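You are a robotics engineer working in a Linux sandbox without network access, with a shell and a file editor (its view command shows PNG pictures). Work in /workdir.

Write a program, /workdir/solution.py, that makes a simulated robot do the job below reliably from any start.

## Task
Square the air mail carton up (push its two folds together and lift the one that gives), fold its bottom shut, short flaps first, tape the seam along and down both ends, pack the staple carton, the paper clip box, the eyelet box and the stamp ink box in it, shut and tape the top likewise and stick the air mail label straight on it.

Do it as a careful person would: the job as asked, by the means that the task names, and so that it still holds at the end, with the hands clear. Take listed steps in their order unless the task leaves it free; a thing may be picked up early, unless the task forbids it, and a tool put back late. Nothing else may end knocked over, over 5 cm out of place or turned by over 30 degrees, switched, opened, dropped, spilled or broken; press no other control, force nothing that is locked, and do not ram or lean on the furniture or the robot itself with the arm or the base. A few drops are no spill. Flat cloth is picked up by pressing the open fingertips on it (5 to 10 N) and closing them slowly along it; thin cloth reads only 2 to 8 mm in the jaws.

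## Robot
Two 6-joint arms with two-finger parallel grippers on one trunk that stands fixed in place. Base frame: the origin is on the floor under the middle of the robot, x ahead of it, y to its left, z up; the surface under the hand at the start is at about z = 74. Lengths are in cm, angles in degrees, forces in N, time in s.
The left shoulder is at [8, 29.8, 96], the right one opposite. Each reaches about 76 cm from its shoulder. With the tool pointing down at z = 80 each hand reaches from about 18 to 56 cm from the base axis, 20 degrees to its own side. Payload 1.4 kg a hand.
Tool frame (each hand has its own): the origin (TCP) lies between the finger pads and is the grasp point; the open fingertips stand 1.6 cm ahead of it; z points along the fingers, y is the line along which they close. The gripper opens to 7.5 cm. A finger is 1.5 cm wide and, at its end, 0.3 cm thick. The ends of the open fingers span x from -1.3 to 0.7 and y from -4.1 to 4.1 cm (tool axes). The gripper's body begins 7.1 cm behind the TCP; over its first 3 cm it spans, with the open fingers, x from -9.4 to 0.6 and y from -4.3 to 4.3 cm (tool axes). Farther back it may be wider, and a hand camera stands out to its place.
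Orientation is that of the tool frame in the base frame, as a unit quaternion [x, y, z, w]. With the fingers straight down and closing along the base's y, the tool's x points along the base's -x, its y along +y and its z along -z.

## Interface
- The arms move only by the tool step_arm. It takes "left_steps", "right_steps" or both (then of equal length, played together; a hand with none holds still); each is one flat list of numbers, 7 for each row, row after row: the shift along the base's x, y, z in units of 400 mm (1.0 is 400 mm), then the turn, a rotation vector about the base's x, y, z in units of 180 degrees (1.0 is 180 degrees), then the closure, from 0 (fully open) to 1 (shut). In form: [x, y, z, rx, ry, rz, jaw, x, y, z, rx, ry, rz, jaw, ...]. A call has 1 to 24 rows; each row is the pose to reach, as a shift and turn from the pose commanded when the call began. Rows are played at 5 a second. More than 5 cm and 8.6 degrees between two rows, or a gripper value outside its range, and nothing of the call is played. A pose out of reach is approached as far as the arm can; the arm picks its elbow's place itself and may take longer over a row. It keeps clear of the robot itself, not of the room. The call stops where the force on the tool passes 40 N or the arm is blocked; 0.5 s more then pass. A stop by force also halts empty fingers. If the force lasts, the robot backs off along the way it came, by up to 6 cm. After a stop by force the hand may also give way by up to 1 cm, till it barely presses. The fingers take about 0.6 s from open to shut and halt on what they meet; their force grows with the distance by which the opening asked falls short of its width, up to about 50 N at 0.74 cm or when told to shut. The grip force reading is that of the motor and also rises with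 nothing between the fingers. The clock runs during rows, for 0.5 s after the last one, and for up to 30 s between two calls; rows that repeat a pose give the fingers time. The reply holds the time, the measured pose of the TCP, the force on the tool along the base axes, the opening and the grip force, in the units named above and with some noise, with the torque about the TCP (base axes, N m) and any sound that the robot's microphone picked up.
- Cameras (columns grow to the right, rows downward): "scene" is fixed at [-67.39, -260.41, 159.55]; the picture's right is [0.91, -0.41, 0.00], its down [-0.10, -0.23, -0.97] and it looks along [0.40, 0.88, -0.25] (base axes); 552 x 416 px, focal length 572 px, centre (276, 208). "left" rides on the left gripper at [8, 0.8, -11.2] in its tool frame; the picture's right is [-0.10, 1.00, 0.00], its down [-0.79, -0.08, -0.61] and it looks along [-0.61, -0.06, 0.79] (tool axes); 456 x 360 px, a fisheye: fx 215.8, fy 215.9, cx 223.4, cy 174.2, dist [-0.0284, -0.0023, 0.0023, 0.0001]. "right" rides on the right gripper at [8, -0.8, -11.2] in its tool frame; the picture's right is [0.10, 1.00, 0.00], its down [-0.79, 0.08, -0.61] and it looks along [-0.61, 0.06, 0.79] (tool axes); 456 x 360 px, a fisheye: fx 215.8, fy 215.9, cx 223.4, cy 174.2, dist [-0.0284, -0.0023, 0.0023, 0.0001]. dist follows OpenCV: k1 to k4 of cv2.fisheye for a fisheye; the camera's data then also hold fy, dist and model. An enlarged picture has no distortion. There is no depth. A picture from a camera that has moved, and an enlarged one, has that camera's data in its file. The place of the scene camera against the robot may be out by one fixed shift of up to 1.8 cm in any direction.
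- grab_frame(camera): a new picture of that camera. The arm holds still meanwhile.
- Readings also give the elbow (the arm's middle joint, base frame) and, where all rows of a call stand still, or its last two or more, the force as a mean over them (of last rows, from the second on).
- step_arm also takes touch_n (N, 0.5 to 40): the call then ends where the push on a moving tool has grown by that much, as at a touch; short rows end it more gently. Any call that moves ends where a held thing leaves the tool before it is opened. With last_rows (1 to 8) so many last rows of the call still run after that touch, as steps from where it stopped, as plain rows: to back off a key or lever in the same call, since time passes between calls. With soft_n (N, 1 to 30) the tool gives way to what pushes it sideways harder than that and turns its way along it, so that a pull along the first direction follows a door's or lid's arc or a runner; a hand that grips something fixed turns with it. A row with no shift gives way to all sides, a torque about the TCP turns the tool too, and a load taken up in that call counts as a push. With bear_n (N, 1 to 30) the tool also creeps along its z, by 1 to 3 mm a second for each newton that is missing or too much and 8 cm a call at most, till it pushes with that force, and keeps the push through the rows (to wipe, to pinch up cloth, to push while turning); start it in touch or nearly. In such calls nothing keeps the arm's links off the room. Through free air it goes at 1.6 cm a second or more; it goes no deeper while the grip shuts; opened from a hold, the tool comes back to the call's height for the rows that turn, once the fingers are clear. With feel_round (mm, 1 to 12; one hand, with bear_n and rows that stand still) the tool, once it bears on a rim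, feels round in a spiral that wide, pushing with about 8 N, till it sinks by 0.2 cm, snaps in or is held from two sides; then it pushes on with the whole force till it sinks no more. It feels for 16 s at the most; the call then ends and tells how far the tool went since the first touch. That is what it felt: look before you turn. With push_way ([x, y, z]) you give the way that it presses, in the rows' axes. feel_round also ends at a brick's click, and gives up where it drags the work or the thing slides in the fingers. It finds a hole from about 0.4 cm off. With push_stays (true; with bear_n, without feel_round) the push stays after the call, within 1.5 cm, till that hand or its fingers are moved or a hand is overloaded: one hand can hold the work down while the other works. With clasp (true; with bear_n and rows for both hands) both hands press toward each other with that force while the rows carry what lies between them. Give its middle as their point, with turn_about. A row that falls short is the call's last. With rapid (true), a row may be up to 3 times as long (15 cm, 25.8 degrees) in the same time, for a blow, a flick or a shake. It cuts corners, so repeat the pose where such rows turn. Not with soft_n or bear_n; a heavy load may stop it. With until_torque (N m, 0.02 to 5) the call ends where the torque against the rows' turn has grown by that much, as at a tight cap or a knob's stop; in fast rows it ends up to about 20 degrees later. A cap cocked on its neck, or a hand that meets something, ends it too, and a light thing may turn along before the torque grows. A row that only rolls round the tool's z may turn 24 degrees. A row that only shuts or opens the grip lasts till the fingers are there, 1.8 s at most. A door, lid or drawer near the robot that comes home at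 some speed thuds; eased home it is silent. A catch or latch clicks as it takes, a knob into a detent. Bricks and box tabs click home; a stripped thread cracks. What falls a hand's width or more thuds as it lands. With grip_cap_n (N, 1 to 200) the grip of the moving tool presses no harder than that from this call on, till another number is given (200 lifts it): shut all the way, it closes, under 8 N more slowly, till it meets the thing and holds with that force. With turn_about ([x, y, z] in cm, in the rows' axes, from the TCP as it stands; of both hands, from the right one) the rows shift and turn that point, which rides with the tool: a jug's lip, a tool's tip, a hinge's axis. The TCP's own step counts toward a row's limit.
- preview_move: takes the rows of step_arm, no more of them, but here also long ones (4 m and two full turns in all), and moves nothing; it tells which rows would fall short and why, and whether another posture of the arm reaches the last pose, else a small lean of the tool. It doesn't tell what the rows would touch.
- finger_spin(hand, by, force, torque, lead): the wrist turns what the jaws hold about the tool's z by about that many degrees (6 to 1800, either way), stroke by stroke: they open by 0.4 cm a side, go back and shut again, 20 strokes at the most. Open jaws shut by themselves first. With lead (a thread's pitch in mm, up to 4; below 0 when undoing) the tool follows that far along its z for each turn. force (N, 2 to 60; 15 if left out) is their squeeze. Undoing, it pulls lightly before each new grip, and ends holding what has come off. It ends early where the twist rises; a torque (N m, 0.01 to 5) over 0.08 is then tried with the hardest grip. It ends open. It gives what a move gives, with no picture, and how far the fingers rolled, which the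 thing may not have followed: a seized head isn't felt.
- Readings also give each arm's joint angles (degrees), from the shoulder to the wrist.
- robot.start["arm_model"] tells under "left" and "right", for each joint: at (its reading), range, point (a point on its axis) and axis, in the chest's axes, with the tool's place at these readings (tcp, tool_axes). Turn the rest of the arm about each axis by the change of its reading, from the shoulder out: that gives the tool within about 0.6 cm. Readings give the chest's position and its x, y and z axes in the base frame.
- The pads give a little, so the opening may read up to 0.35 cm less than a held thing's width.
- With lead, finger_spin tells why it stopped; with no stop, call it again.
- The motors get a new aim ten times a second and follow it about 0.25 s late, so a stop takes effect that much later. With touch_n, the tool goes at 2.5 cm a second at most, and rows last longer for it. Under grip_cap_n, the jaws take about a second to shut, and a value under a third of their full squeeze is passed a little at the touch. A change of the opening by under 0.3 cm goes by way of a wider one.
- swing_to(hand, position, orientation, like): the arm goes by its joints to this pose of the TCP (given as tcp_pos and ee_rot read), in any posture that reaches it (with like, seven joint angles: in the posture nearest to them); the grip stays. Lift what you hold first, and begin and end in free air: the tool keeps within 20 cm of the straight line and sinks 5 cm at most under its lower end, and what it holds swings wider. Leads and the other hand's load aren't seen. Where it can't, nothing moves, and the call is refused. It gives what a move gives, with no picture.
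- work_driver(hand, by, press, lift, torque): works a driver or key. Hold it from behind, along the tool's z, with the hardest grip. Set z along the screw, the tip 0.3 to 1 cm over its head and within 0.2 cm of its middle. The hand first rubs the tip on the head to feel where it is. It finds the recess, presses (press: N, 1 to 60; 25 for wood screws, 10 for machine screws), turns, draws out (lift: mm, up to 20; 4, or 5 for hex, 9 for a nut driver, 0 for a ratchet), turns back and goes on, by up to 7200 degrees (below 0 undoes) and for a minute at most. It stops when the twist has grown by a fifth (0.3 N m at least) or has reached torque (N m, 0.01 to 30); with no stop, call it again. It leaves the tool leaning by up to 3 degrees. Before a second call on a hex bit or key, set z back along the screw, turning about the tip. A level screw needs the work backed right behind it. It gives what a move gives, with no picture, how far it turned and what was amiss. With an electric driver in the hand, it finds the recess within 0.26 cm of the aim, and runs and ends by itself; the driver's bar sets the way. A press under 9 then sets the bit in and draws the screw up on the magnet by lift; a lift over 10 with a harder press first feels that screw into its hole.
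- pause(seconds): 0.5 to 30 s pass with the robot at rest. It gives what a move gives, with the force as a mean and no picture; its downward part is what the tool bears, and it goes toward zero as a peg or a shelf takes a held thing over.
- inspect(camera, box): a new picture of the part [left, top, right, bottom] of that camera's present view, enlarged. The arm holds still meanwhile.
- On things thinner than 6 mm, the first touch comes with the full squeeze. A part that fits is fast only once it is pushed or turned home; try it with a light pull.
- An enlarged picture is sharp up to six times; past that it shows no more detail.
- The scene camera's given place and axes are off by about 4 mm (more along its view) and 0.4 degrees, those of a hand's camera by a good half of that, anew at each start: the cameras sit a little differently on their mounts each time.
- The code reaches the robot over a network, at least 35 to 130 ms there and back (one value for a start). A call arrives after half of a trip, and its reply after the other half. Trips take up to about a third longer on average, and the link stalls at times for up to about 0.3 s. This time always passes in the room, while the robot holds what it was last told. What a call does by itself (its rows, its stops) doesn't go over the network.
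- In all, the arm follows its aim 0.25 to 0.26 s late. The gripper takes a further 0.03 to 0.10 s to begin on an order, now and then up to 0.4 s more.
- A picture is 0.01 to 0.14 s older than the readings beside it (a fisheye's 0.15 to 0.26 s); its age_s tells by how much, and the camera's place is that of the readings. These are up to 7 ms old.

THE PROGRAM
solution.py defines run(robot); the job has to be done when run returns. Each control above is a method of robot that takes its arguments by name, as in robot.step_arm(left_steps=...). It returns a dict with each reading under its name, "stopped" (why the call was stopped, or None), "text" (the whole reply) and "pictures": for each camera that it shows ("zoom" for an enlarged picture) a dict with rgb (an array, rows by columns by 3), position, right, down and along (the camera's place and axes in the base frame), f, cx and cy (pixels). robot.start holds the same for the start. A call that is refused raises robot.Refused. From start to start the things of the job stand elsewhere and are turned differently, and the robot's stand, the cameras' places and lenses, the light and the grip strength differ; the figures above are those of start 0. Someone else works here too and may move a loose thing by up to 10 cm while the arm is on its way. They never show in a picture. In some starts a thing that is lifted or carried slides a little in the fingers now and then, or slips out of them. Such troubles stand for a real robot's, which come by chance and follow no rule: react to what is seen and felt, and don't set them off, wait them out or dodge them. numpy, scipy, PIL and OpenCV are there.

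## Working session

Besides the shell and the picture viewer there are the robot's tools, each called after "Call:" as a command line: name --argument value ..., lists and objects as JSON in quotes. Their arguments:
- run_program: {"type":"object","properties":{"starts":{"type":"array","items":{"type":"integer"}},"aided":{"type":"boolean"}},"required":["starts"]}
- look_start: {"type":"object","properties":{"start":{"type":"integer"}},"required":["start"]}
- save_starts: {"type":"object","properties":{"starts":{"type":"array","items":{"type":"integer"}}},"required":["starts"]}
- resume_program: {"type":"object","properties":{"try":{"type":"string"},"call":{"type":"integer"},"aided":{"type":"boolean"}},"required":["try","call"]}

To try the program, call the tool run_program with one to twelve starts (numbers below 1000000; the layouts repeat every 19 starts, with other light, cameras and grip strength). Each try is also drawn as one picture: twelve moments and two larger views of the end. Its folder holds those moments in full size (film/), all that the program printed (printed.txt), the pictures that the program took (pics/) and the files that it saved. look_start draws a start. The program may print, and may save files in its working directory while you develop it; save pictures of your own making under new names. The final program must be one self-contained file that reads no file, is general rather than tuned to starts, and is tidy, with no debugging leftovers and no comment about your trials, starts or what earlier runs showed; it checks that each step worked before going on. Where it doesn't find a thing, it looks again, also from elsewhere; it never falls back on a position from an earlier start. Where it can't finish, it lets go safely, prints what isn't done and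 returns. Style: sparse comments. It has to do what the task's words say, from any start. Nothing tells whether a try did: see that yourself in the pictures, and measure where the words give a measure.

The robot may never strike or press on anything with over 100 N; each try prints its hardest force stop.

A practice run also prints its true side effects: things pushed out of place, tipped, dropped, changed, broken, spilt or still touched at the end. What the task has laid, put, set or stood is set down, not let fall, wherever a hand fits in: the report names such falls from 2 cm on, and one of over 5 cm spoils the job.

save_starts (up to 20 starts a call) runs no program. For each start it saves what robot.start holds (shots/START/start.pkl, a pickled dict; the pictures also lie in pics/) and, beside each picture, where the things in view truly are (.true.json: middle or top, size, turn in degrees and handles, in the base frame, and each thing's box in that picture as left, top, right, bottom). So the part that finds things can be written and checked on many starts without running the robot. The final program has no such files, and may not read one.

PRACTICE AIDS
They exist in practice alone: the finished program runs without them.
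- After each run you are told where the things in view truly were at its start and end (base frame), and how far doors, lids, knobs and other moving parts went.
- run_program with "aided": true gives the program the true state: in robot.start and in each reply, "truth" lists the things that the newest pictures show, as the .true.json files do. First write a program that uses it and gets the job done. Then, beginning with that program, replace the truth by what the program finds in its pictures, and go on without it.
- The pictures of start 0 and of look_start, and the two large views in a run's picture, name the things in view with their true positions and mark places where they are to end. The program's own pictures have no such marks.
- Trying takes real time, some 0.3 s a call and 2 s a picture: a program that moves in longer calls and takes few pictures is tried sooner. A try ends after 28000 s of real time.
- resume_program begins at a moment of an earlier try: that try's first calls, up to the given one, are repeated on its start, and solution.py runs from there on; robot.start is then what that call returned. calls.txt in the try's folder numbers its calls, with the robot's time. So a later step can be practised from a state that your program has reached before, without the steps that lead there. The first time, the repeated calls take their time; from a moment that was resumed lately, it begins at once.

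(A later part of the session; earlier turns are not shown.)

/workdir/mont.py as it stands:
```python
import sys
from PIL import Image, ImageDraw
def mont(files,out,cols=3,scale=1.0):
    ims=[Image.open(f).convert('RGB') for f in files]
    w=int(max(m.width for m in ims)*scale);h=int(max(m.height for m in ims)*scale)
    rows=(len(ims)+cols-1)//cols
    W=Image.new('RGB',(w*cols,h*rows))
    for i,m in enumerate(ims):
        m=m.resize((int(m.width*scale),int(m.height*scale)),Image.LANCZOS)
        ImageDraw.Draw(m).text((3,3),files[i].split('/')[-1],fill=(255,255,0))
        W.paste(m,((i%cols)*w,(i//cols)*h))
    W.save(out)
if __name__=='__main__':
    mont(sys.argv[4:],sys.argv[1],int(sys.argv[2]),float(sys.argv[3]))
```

Call:
run_program --starts '[4,23]' --aided true

```text
start 4: the program ran to its end; ended at 12 s after 11 calls; force stops 0; side effects: ac label is still touched; picture: runs/036_start4/film.png
truly, at the start (base frame, cm): staple carton middle [28.8, 49.4, 75.5], turned -51.0 degrees; air mail carton inside top [35.5, 17.0, 81.3], turned -90.0 degrees; paper clip box middle [38.0, 52.9, 75.2], turned 113.0 degrees; eyelet box middle [51.8, 34.5, 75.4], turned 41.0 degrees; stamp ink box middle [52.1, 46.6, 75.7], turned -137.0 degrees; air mail label middle [53.5, -35.0, 81.5], turned -90.0 degrees; air mail carton back bottom flap middle [31.4, 3.0, 75.1], turned to 0.0 degrees (shut 90.0, open 0.0); air mail carton right bottom flap middle [31.8, -0.5, 74.4], turned to -0.0 degrees (shut 90.0, open 0.0); air mail carton back wall middle [40.0, 3.0, 75.1], turned to 178.0 degrees (shut 90.0, open 0.0); air mail carton front bottom flap middle [31.4, 17.0, 74.2], turned to 0.0 degrees (shut 90.0, open 0.0); air mail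 carton right wall middle [40.0, -0.5, 74.4], turned to 2.0 degrees (shut 90.0, open 0.0); air mail carton left bottom flap middle [31.8, 20.5, 74.8], turned to 0.0 degrees (shut 90.0, open 0.0); air mail carton left wall middle [40.0, 20.5, 74.8], turned to 2.0 degrees (shut 90.0, open 0.0); air mail carton back top flap middle [48.6, 3.0, 75.1], turned to 0.0 degrees (shut 90.0, open 0.0); air mail carton front top flap middle [48.6, 17.0, 74.2], turned to 0.0 degrees (shut 90.0, open 0.0); air mail carton left top flap middle [48.2, 20.5, 74.8], turned to 0.0 degrees (shut 90.0, open 0.0)
truly, at the end (base frame, cm): staple carton middle [28.8, 49.4, 75.5], turned -51.0 degrees; air mail carton inside top [35.5, 17.0, 81.3], turned -90.0 degrees; paper clip box middle [38.0, 52.9, 75.2], turned 113.0 degrees; eyelet box middle [51.8, 34.5, 75.4], turned 41.0 degrees; stamp ink box middle [52.1, 46.6, 75.7], turned -137.0 degrees; air mail label middle [47.4, -34.7, 86.8], turned -93.0 degrees; label feeder middle [56.1, -35.0, 77.7], turned -90.0 degrees; blue tape gun middle [39.9, -21.6, 76.9], turned 10.0 degrees; air mail carton right wall middle [40.0, -0.5, 74.4], turned to 2.0 degrees (shut 90.0, open 0.0); air mail carton right bottom flap middle [31.8, -0.5, 74.4], turned to -0.0 degrees (shut 90.0, open 0.0); air mail carton back wall middle [40.0, 3.0, 75.1], turned to 178.0 degrees (shut 90.0, open 0.0); air mail carton back top flap middle [48.6, 3.0, 75.1], turned to 0.0 degrees (shut 90.0, open 0.0); air mail carton back bottom flap middle [31.4, 3.0, 75.1], turned to 0.0 degrees (shut 90.0, open 0.0); air mail carton left bottom flap middle [31.8, 20.5, 74.8], turned to 0.0 degrees (shut 90.0, open 0.0)
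truly, parts that move: air mail carton back bottom flap turns from 90 (shut) to 0 (open) degrees: 0 at the start, 0 to 0 on the way, 0 at the end; air mail carton right bottom flap turns from 90 (shut) to 0 (open) degrees: -0 at the start, -0 to -0 on the way, -0 at the end; air mail carton back wall turns from 90 (shut) to 0 (open) degrees: 178 at the start, 178 to 178 on the way, 178 at the end; air mail carton front bottom flap turns from 90 (shut) to 0 (open) degrees: 0 at the start, 0 to 0 on the way, 0 at the end; air mail carton right wall turns from 90 (shut) to 0 (open) degrees: 2 at the start, 2 to 2 on the way, 2 at the end; air mail carton left bottom flap turns from 90 (shut) to 0 (open) degrees: 0 at the start, 0 to 0 on the way, 0 at the end; air mail carton left wall turns from 90 (shut) to 0 (open) degrees: 2 at the start, 2 to 2 on the way, 2 at the end; air mail carton back top flap turns from 90 (shut) to 0 (open) degrees: 0 at the start, 0 to 0 on the way, 0 at the end

start 23: the program ran to its end; ended at 13 s after 11 calls; force stops 0; side effects: ac label is still touched; picture: runs/036_start23/film.png
truly, at the start (base frame, cm): staple carton middle [28.8, 49.4, 75.5], turned -51.0 degrees; air mail carton inside top [35.5, 17.0, 81.3], turned -90.0 degrees; paper clip box middle [38.0, 52.9, 75.2], turned 113.0 degrees; eyelet box middle [51.8, 34.5, 75.4], turned 41.0 degrees; stamp ink box middle [52.1, 46.6, 75.7], turned -137.0 degrees; air mail label middle [53.5, -35.0, 81.5], turned -90.0 degrees; air mail carton back bottom flap middle [31.4, 3.0, 75.1], turned to 0.0 degrees (shut 90.0, open 0.0); air mail carton right bottom flap middle [31.8, -0.5, 74.4], turned to -0.0 degrees (shut 90.0, open 0.0); air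 mail carton back wall middle [40.0, 3.0, 75.1], turned to 178.0 degrees (shut 90.0, open 0.0); air mail carton left bottom flap middle [31.8, 20.5, 74.8], turned to 0.0 degrees (shut 90.0, open 0.0); air mail carton right wall middle [40.0, -0.5, 74.4], turned to 2.0 degrees (shut 90.0, open 0.0); air mail carton front bottom flap middle [31.4, 17.0, 74.2], turned to 0.0 degrees (shut 90.0, open 0.0); air mail carton left wall middle [40.0, 20.5, 74.8], turned to 2.0 degrees (shut 90.0, open 0.0); air mail carton back top flap middle [48.6, 3.0, 75.1], turned to 0.0 degrees (shut 90.0, open 0.0); air mail carton front top flap middle [48.6, 17.0, 74.2], turned to 0.0 degrees (shut 90.0, open 0.0); air mail carton left top flap middle [48.2, 20.5, 74.8], turned to 0.0 degrees (shut 90.0, open 0.0)
truly, at the end (base frame, cm): staple carton middle [28.8, 49.4, 75.5], turned -51.0 degrees; air mail carton inside top [35.5, 17.0, 81.3], turned -90.0 degrees; paper clip box middle [38.0, 52.9, 75.2], turned 113.0 degrees; eyelet box middle [51.8, 34.5, 75.4], turned 41.0 degrees; stamp ink box middle [52.1, 46.6, 75.7], turned -137.0 degrees; air mail label middle [48.0, -34.9, 87.9], turned -92.0 degrees; label feeder middle [56.1, -35.0, 77.7], turned -90.0 degrees; blue tape gun middle [39.9, -21.6, 76.9], turned 10.0 degrees; air mail carton left bottom flap middle [31.8, 20.5, 74.8], turned to 0.0 degrees (shut 90.0, open 0.0); air mail carton front bottom flap middle [31.4, 17.0, 74.2], turned to 0.0 degrees (shut 90.0, open 0.0); air mail carton left wall middle [40.0, 20.5, 74.8], turned to 2.0 degrees (shut 90.0, open 0.0); air mail carton left top flap middle [48.2, 20.5, 74.8], turned to 0.0 degrees (shut 90.0, open 0.0); air mail carton back bottom flap middle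 [31.4, 3.0, 75.1], turned to 0.0 degrees (shut 90.0, open 0.0); air mail carton right wall middle [40.0, -0.5, 74.4], turned to 2.0 degrees (shut 90.0, open 0.0); air mail carton right top flap middle [48.2, -0.5, 74.4], turned to -0.0 degrees (shut 90.0, open 0.0); air mail carton back wall middle [40.0, 3.0, 75.1], turned to 178.0 degrees (shut 90.0, open 0.0)
truly, parts that move: air mail carton back bottom flap turns from 90 (shut) to 0 (open) degrees: 0 at the start, 0 to 0 on the way, 0 at the end; air mail carton right bottom flap turns from 90 (shut) to 0 (open) degrees: -0 at the start, -0 to -0 on the way, -0 at the end; air mail carton back wall turns from 90 (shut) to 0 (open) degrees: 178 at the start, 178 to 178 on the way, 178 at the end; air mail carton left bottom flap turns from 90 (shut) to 0 (open) degrees: 0 at the start, 0 to 0 on the way, 0 at the end; air mail carton right wall turns from 90 (shut) to 0 (open) degrees: 2 at the start, 2 to 2 on the way, 2 at the end; air mail carton front bottom flap turns from 90 (shut) to 0 (open) degrees: 0 at the start, 0 to 0 on the way, 0 at the end; air mail carton left wall turns from 90 (shut) to 0 (open) degrees: 2 at the start, 2 to 2 on the way, 2 at the end; air mail carton back top flap turns from 90 (shut) to 0 (open) degrees: 0 at the start, 0 to 0 on the way, 0 at the end
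```

```bash
cd /workdir && cat runs/036*/log.txt; python3 mont.py pics/m.png 4 0.85 runs/036*/s_*.png
```

```text
{'name': 'air mail label', 'centre': [53.5, -35.0, 81.5], 'size': [7.6, 11.4, 0.0], 'yaw': -90.0, 'tilt': 0, 'foot_top_z': [81.4, 81.6]}
margins 23.47 21.18 [ 13.44  41.84 139.31 -64.53  49.75 -72.05]
[3] at | r (49.6 -34.8 82.0) e(-0.0 0.0 0.4) F(-0 0 1) w3.0  
[5] pinch | r (49.8 -34.8 82.7) e(0.2 0.1 1.1) F(-2 1 3) w0.0  
[7] pull | r (46.8 -35.1 82.9) e(0.2 -0.2 -0.1) F(2 0 -1) w0.0  
[9] up | r (44.9 -34.7 90.5) e(0.3 0.1 -0.0) F(1 -0 -1) w0.0  
{'name': 'air mail label', 'centre': [48.0, -34.9, 87.9], 'size': [7.6, 11.4, 0.0], 'yaw': -92.0, 'tilt': 34, 'foot_top_z': [84.5, 91.3]} {'name': 'label feeder', 'centre': [56.1, -35.0, 77.7], 'size': [12.0, 11.8, 7.5], 'yaw': -90.0, 'tilt': 0, 'foot_top_z': [74.0, 81.5]}
CHECKPOINT label call 11 t=13
{'name': 'air mail label', 'centre': [53.5, -35.0, 81.5], 'size': [7.6, 11.4, 0.0], 'yaw': -90.0, 'tilt': 0, 'foot_top_z': [81.4, 81.6]}
margins 30.18 19.05 [-18.53  29.39 144.82 -50.83 105.64  79.93]
[3] at | r (49.5 -35.3 82.0) e(-0.0 -0.1 0.5) F(-2 -0 1) w3.0  
[5] pinch | r (49.9 -35.3 82.8) e(0.4 -0.1 1.3) F(-2 -0 2) w0.0  
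[7] pull | r (47.0 -35.4 83.0) e(0.5 -0.2 0.0) F(2 0 -0) w0.0  
[9] up | r (44.6 -35.1 90.0) e(0.1 0.1 -0.5) F(1 -0 -0) w0.0  
{'name': 'air mail label', 'centre': [47.4, -34.7, 86.8], 'size': [7.6, 11.4, 0.0], 'yaw': -93.0, 'tilt': 46, 'foot_top_z': [82.8, 90.8]} {'name': 'label feeder', 'centre': [56.1, -35.0, 77.7], 'size': [12.0, 11.8, 7.5], 'yaw': -90.0, 'tilt': 0, 'foot_top_z': [74.0, 81.5]}
CHECKPOINT label call 11 t=12
```

View /workdir/pics/m.png

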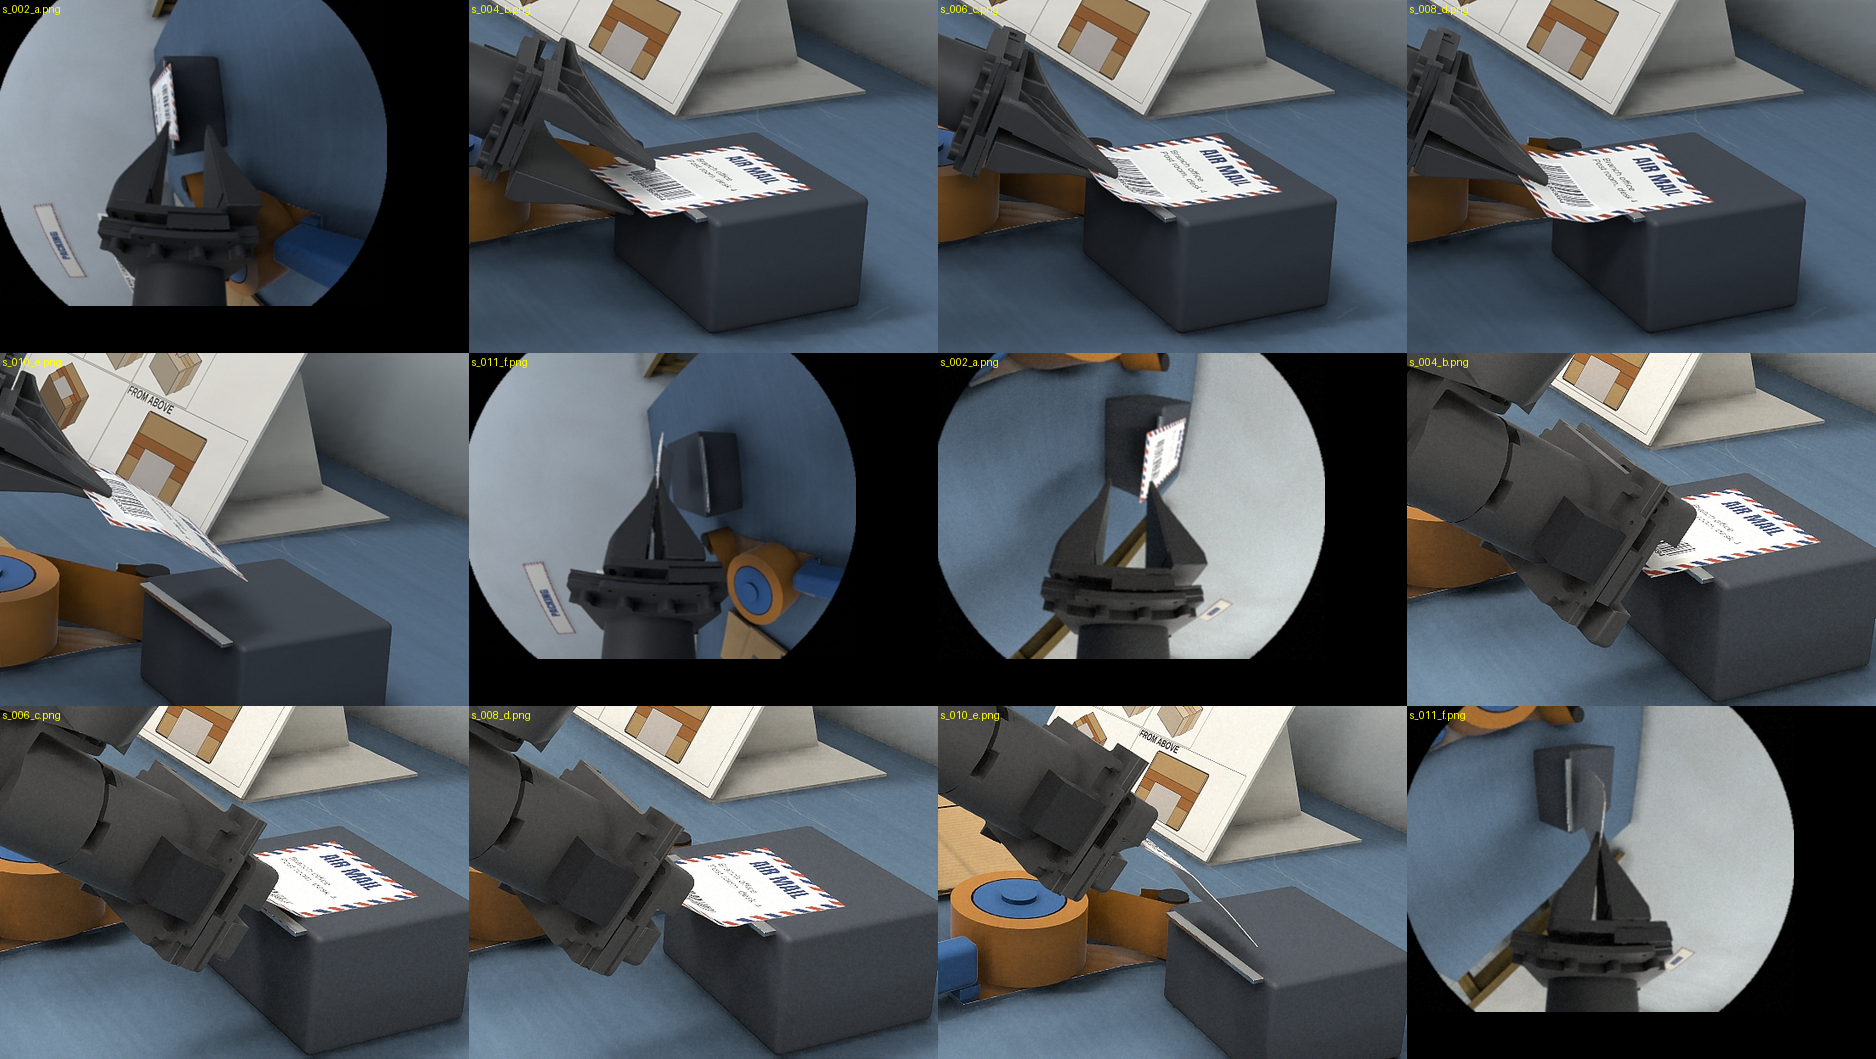

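```bash
cd /workdir && ls && wc -l src/* dev/*.py && cat src/a_core.py
```

```text
__pycache__
dev
lg.sh
mk.sh
mont.py
pics
runs
shots
show.sh
solution.py
src
start0
tools_truth.py
  266 src/a_core.py
  138 src/z_dev.py
   18 dev/clasp2.py
   34 dev/clasp_search.py
   25 dev/e1.py
   34 dev/e10.py
   26 dev/e11.py
   14 dev/e12.py
   32 dev/e13.py
   25 dev/e14.py
   14 dev/e15.py
   14 dev/e16.py
   34 dev/e17.py
   67 dev/e2.py
   67 dev/e3.py
   50 dev/e4.py
   60 dev/e5.py
  135 dev/e6.py
  136 dev/e7.py
   19 dev/e8.py
   39 dev/e9.py
   27 dev/fake.py
   37 dev/geo.py
   33 dev/gun2.py
   19 dev/gun_geo.py
   27 dev/gun_search.py
   19 dev/kin.py
   26 dev/layouts.py
  175 dev/lib1.py
   76 dev/lib2.py
   22 dev/ov.py
    8 dev/pack_search.py
   18 dev/spin_search.py
   25 dev/tables.py
 1759 total
"""Erect, tape, pack, shut and label an air mail carton with two arms."""
import cv2
import numpy as np
from scipy.optimize import least_squares
from scipy.spatial.transform import Rotation

X, Y, Z = np.eye(3)
HANDS = ("left", "right")
SIDE = {"left": 1.0, "right": -1.0}
TABLE = 74.0


class Failed(Exception):
    """A step that did not work and cannot be mended."""


def vec(*a):
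    return np.array(a, float)


def unit(v):
    v = np.asarray(v, float)
    return v / np.linalg.norm(v)


def rot(axis, degrees):
    return Rotation.from_rotvec(unit(axis) * np.radians(degrees)).as_matrix()


def rotvec(R):
    return Rotation.from_matrix(R).as_rotvec(degrees=True)


def wrap(angle, period=360.0):
    return (angle + period / 2) % period - period / 2


def heading(v):
    return np.degrees(np.arctan2(v[1], v[0]))


def flat(degrees):
    return vec(np.cos(np.radians(degrees)), np.sin(np.radians(degrees)), 0)


def frame(z, x):
    """Axes with z as given and x as near as possible to the given one."""
    z = unit(z)
    x = unit(x - z * np.dot(x, z))
    return np.column_stack([x, np.cross(z, x), z])


def down(yaw=0.0, lean=0.0):
    """Fingers down with the camera behind them; a lean lifts the tips toward the yaw."""
    return rot(Z, yaw) @ rot(Y, -lean) @ frame(-Z, -X)


class Pose:
    """A rigid placement: position p and axes R."""

    def __init__(self, p=(0, 0, 0), R=np.eye(3)):
        self.p, self.R = np.array(p, float), np.array(R, float)

    def __matmul__(self, other):
        if isinstance(other, Pose):
            return Pose(self.p + self.R @ other.p, self.R @ other.R)
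        return self.p + np.asarray(other, float) @ self.R.T

    def inv(self):
        return Pose(-self.R.T @ self.p, self.R.T)

    def shifted(self, d):
        return Pose(self.p + d, self.R)

    def turned(self, axis, degrees, about=None):
        Q = rot(axis, degrees)
        about = self.p if about is None else np.asarray(about, float)
        return Pose(about + Q @ (self.p - about), Q @ self.R)

    def toward(self, other, t):
        turn = Rotation.from_rotvec(t * rotvec(other.R @ self.R.T), degrees=True)
        return Pose(self.p + t * (other.p - self.p), turn.as_matrix() @ self.R)

    def gap(self, other):
        return np.linalg.norm(other.p - self.p), np.linalg.norm(rotvec(other.R @ self.R.T))


# ---------------------------------------------------------------- arm model

UPPER, FORE, FORE_BEND = 26.4, np.hypot(24.5, 6.0), np.degrees(np.arctan2(6.0, 24.5))
STIFFNESS = vec(80, 80, 80, 10, 10, 10)
TIP = vec(-0.2, 0, 1.6)
OPEN = 7.5
BODY = np.array([[x, y * side, z] for side in (-1, 1) for x, y, z in (
    (-9.4, 7.0, -7), (0.6, 7.5, -7), (-9.4, 4.3, -10), (8.5, 1.6, -10), (10.3, 1.6, -12), (-4.4, 4, -17))])
LIMITS = np.array([[-148, 148], [-88, 118], [22, 175], [-88, 88], [2, 178], [-118, 118]], float)


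def joints(hand, pose):
    """The six joint angles for a tool pose, and the arm's spare length."""
    x, _, z = pose.R.T
    wrist = pose.p - 16.63 * z - 4.4 * x - vec(6, 30 * SIDE[hand], 96)
    q1 = heading(wrist)
    out, side = flat(q1), flat(q1 + 90)
    pitch = np.degrees(np.arctan2(-z[2], z @ out))
    swing = np.degrees(np.arcsin(np.clip(z @ side, -1, 1)))
    r = wrist @ out - 2 - 7.4 * np.cos(np.radians(pitch))
    h = wrist[2] + 7.4 * np.sin(np.radians(pitch))
    d = np.hypot(r, h)
    bend = np.degrees(np.arccos(np.clip((d * d - UPPER ** 2 - FORE ** 2) / (2 * UPPER * FORE), -1, 1)))
    q2 = np.degrees(np.arctan2(r, h) - np.arctan2(FORE * np.sin(np.radians(bend)),
                                                  UPPER + FORE * np.cos(np.radians(bend))))
    q3 = bend + FORE_BEND
    q4 = wrap(pitch - (q2 + q3 - 90))
    rest = rot(Z, q1) @ rot(Y, pitch) @ rot(Z, swing) @ frame(X, -Z)
    roll = heading(rest.T @ x)
    return vec(q1, q2, q3, q4, 90 + swing, roll), UPPER + FORE - d


def chain(hand, q):
    """The tool pose at these joint angles, with each joint's place and axis."""
    base, turn = vec(6, 30 * SIDE[hand], 96), rot(Z, q[0])
    shoulder = base + 2 * turn[:, 0]
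    elbow = shoulder + UPPER * (turn @ rot(Y, q[1]))[:, 2]
    knuckle = elbow + FORE * (turn @ rot(Y, q[1] + q[2] - FORE_BEND))[:, 2]
    link = turn @ rot(Y, q[1] + q[2] + q[3] - 90)
    wrist = knuckle + 7.4 * link[:, 0]
    R = link @ rot(Z, q[4] - 90) @ frame(X, -Z) @ rot(Z, q[5])
    places = np.array([base, shoulder, elbow, knuckle, wrist, wrist])
    axes = np.array([Z, turn[:, 1], turn[:, 1], turn[:, 1], link[:, 2], R[:, 2]])
    return Pose(wrist + 16.63 * R[:, 2] + 4.4 * R[:, 0], R), places, axes


def loaded(hand, pose, forces):
    """The command under which the soft arm stands at the pose and exerts these (force, tool point) pairs.

    At a joint's stop the first pair's point keeps its place and the orientation gives way."""
    q, point = joints(hand, pose)[0], forces[0][1]
    reached, places, axes = chain(hand, q)
    torques = sum(np.einsum("ij,ij->i", axes, np.cross((pose @ at - places) / 100, force)) for force, at in forces)
    q = q + np.degrees(torques / STIFFNESS)
    goal = chain(hand, q)[0] @ point + pose @ point - reached @ point
    for _ in range(10):
        q = np.clip(q, *LIMITS.T)
        reached, places, axes = chain(hand, q)
        miss = goal - reached @ point
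        if np.linalg.norm(miss) < 0.02:
            break
        levers = np.cross(axes, reached @ point - places) * ((q > LIMITS[:, 0]) & (q < LIMITS[:, 1]))[:, None]
        q = q + np.degrees(levers @ np.linalg.solve(levers.T @ levers + 9 * np.eye(3), miss))
    return reached


def tip(point, R):
    """The tool pose that has the fingertips at the point."""
    return Pose(point - R @ TIP, R)


def margin(hand, pose):
    """How many degrees the pose keeps from the nearest joint stop or from full stretch."""
    q, spare = joints(hand, pose)
    room = np.minimum(q - LIMITS[:, 0], LIMITS[:, 1] - q)
    room[4] -= 8
    return min(room.min(), 8 * spare)


def clearance(hand, pose):
    """How far the hand's body and wrist keep from the table and from the robot's own beam."""
    points = np.vstack([pose @ BODY, chain(hand, joints(hand, pose)[0])[1][3:5] - 4 * Z - 3 * X])
    return min(points[:, 2].min() - TABLE, np.maximum(points[:, 0] - 13, points[:, 2] - 90).min())


class Arms:
    """Moves both arms. A waypoint is a pose, or a pose and the force that the hand is to exert there."""

    def __init__(self, robot):
        self.robot = robot
        self.last = robot.start
        self.want = {h: self.pose(h) for h in HANDS}
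        self.told = dict(self.want)
        self.push = {h: np.zeros(3) for h in HANDS}
        self.point = {h: TIP for h in HANDS}
        self.load = {h: (np.zeros(3), TIP) for h in HANDS}
        self.opening = {h: OPEN for h in HANDS}

    def pose(self, hand):
        return Pose(self.last[hand + "_tcp_pos"], Rotation.from_quat(self.last[hand + "_ee_rot"]).as_matrix())

    def tip(self, hand):
        return self.pose(hand) @ TIP

    def force(self, hand):
        return np.array(self.last.get(hand + "_mean force", self.last[hand + "_force"]))

    def width(self, hand):
        return self.last[hand + "_gripper_width"]

    def wait(self, seconds=0.5):
        self.last = self.robot.pause(seconds=seconds)

    def move(self, left=None, right=None, speed=20.0, spin=40.0, opening=None, hold=0, **options):
        """Go through one waypoint or a list of them a hand; returns why that was cut short, or None."""
        paths = {h: p if isinstance(p, list) else [p] for h, p in zip(HANDS, (left, right)) if p is not None}
        legs = max(len(p) for p in paths.values())
        for h, p in paths.items():
            p = [w if isinstance(w, tuple) else (w, np.zeros(3)) for w in p]
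            paths[h] = [(self.want[h], self.push[h])] + p + p[-1:] * (legs - len(p))
            asked = opening.get(h) if isinstance(opening, dict) else opening
            self.opening[h] = self.opening[h] if asked is None else asked

        def lasts(a, b):
            far, turn = a[0].gap(b[0])
            return max(far / speed, turn / spin, np.linalg.norm(b[1] - a[1]) / (3 * speed), 1e-6)

        ends = np.cumsum([0] + [max(lasts(p[i], p[i + 1]) for p in paths.values()) for i in range(legs)])
        marks = [0.0]
        for end in ends[1:]:
            if end - marks[-1] > 0.12 or end == ends[-1]:
                marks += list(np.linspace(marks[-1], end, max(int(np.ceil((end - marks[-1]) * 5 - 1e-6)), 1) + 1)[1:])
        rows, before = [], self.told
        for t in marks[1:] + marks[-1:] * hold:
            i = int(np.clip(np.searchsorted(ends, t - 1e-9) - 1, 0, legs - 1))
            share = min((t - ends[i]) / (ends[i + 1] - ends[i]), 1.0)
            row = {}
            for h, p in paths.items():
                push = p[i][1] + share * (p[i + 1][1] - p[i][1])
                row[h] = loaded(h, p[i][0].toward(p[i + 1][0], share), [(push, self.point[h]), self.load[h]])
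            parts = max(int(max(np.divide(before[h].gap(row[h]), (4.9, 8.5)))) + 1 for h in row)
            rows += [{h: before[h].toward(row[h], (k + 1) / parts) for h in row} for k in range(parts)]
            before = row
        why = self._play(rows, options)
        for h, p in paths.items():
            self.want[h], self.push[h] = (self.pose(h), np.zeros(3)) if why else p[-1]
        return why

    def _play(self, rows, options):
        size = -(-len(rows) // -(-len(rows) // 24))
        for first in range(0, len(rows), size):
            part = {h: [row[h] for row in rows[first:first + size]] for h in rows[0]}
            steps = {h + "_steps": [float(v) for pose in poses for v in
                                    (*(pose.p - self.told[h].p) / 40, *rotvec(pose.R @ self.told[h].R.T) / 180,
                                     1 - self.opening[h] / OPEN)] for h, poses in part.items()}
            self.last = self.robot.step_arm(**steps, **options)
            short = [h for h in part if any(k.startswith(h + " hand out of reach") for k in self.last)]
            why = self.last["stopped"] or ("out of reach" if short else None)
            for h, poses in part.items():
                if h in short or "the measured one" in (why or ""):
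                    self.told[h] = self.pose(h)
                elif why:
                    way = [a.toward(b, t) for a, b in zip([self.told[h]] + poses, poses) for t in np.linspace(0, 1, 21)]
                    self.told[h] = min(way, key=lambda p: np.dot(p.gap(self.pose(h)), (1.0, 0.2)))
                else:
                    self.told[h] = poses[-1]
            if why:
                return why
        return None

    def go(self, hand, path, **options):
        return self.move(**{hand: path}, **options)

    def shift(self, hand, by, **options):
        return self.go(hand, self.want[hand].shifted(by), **options)

    def grip(self, hand, opening, **options):
        self.go(hand, (self.want[hand], self.push[hand]), opening=opening, **options)
        return self.width(hand)
```

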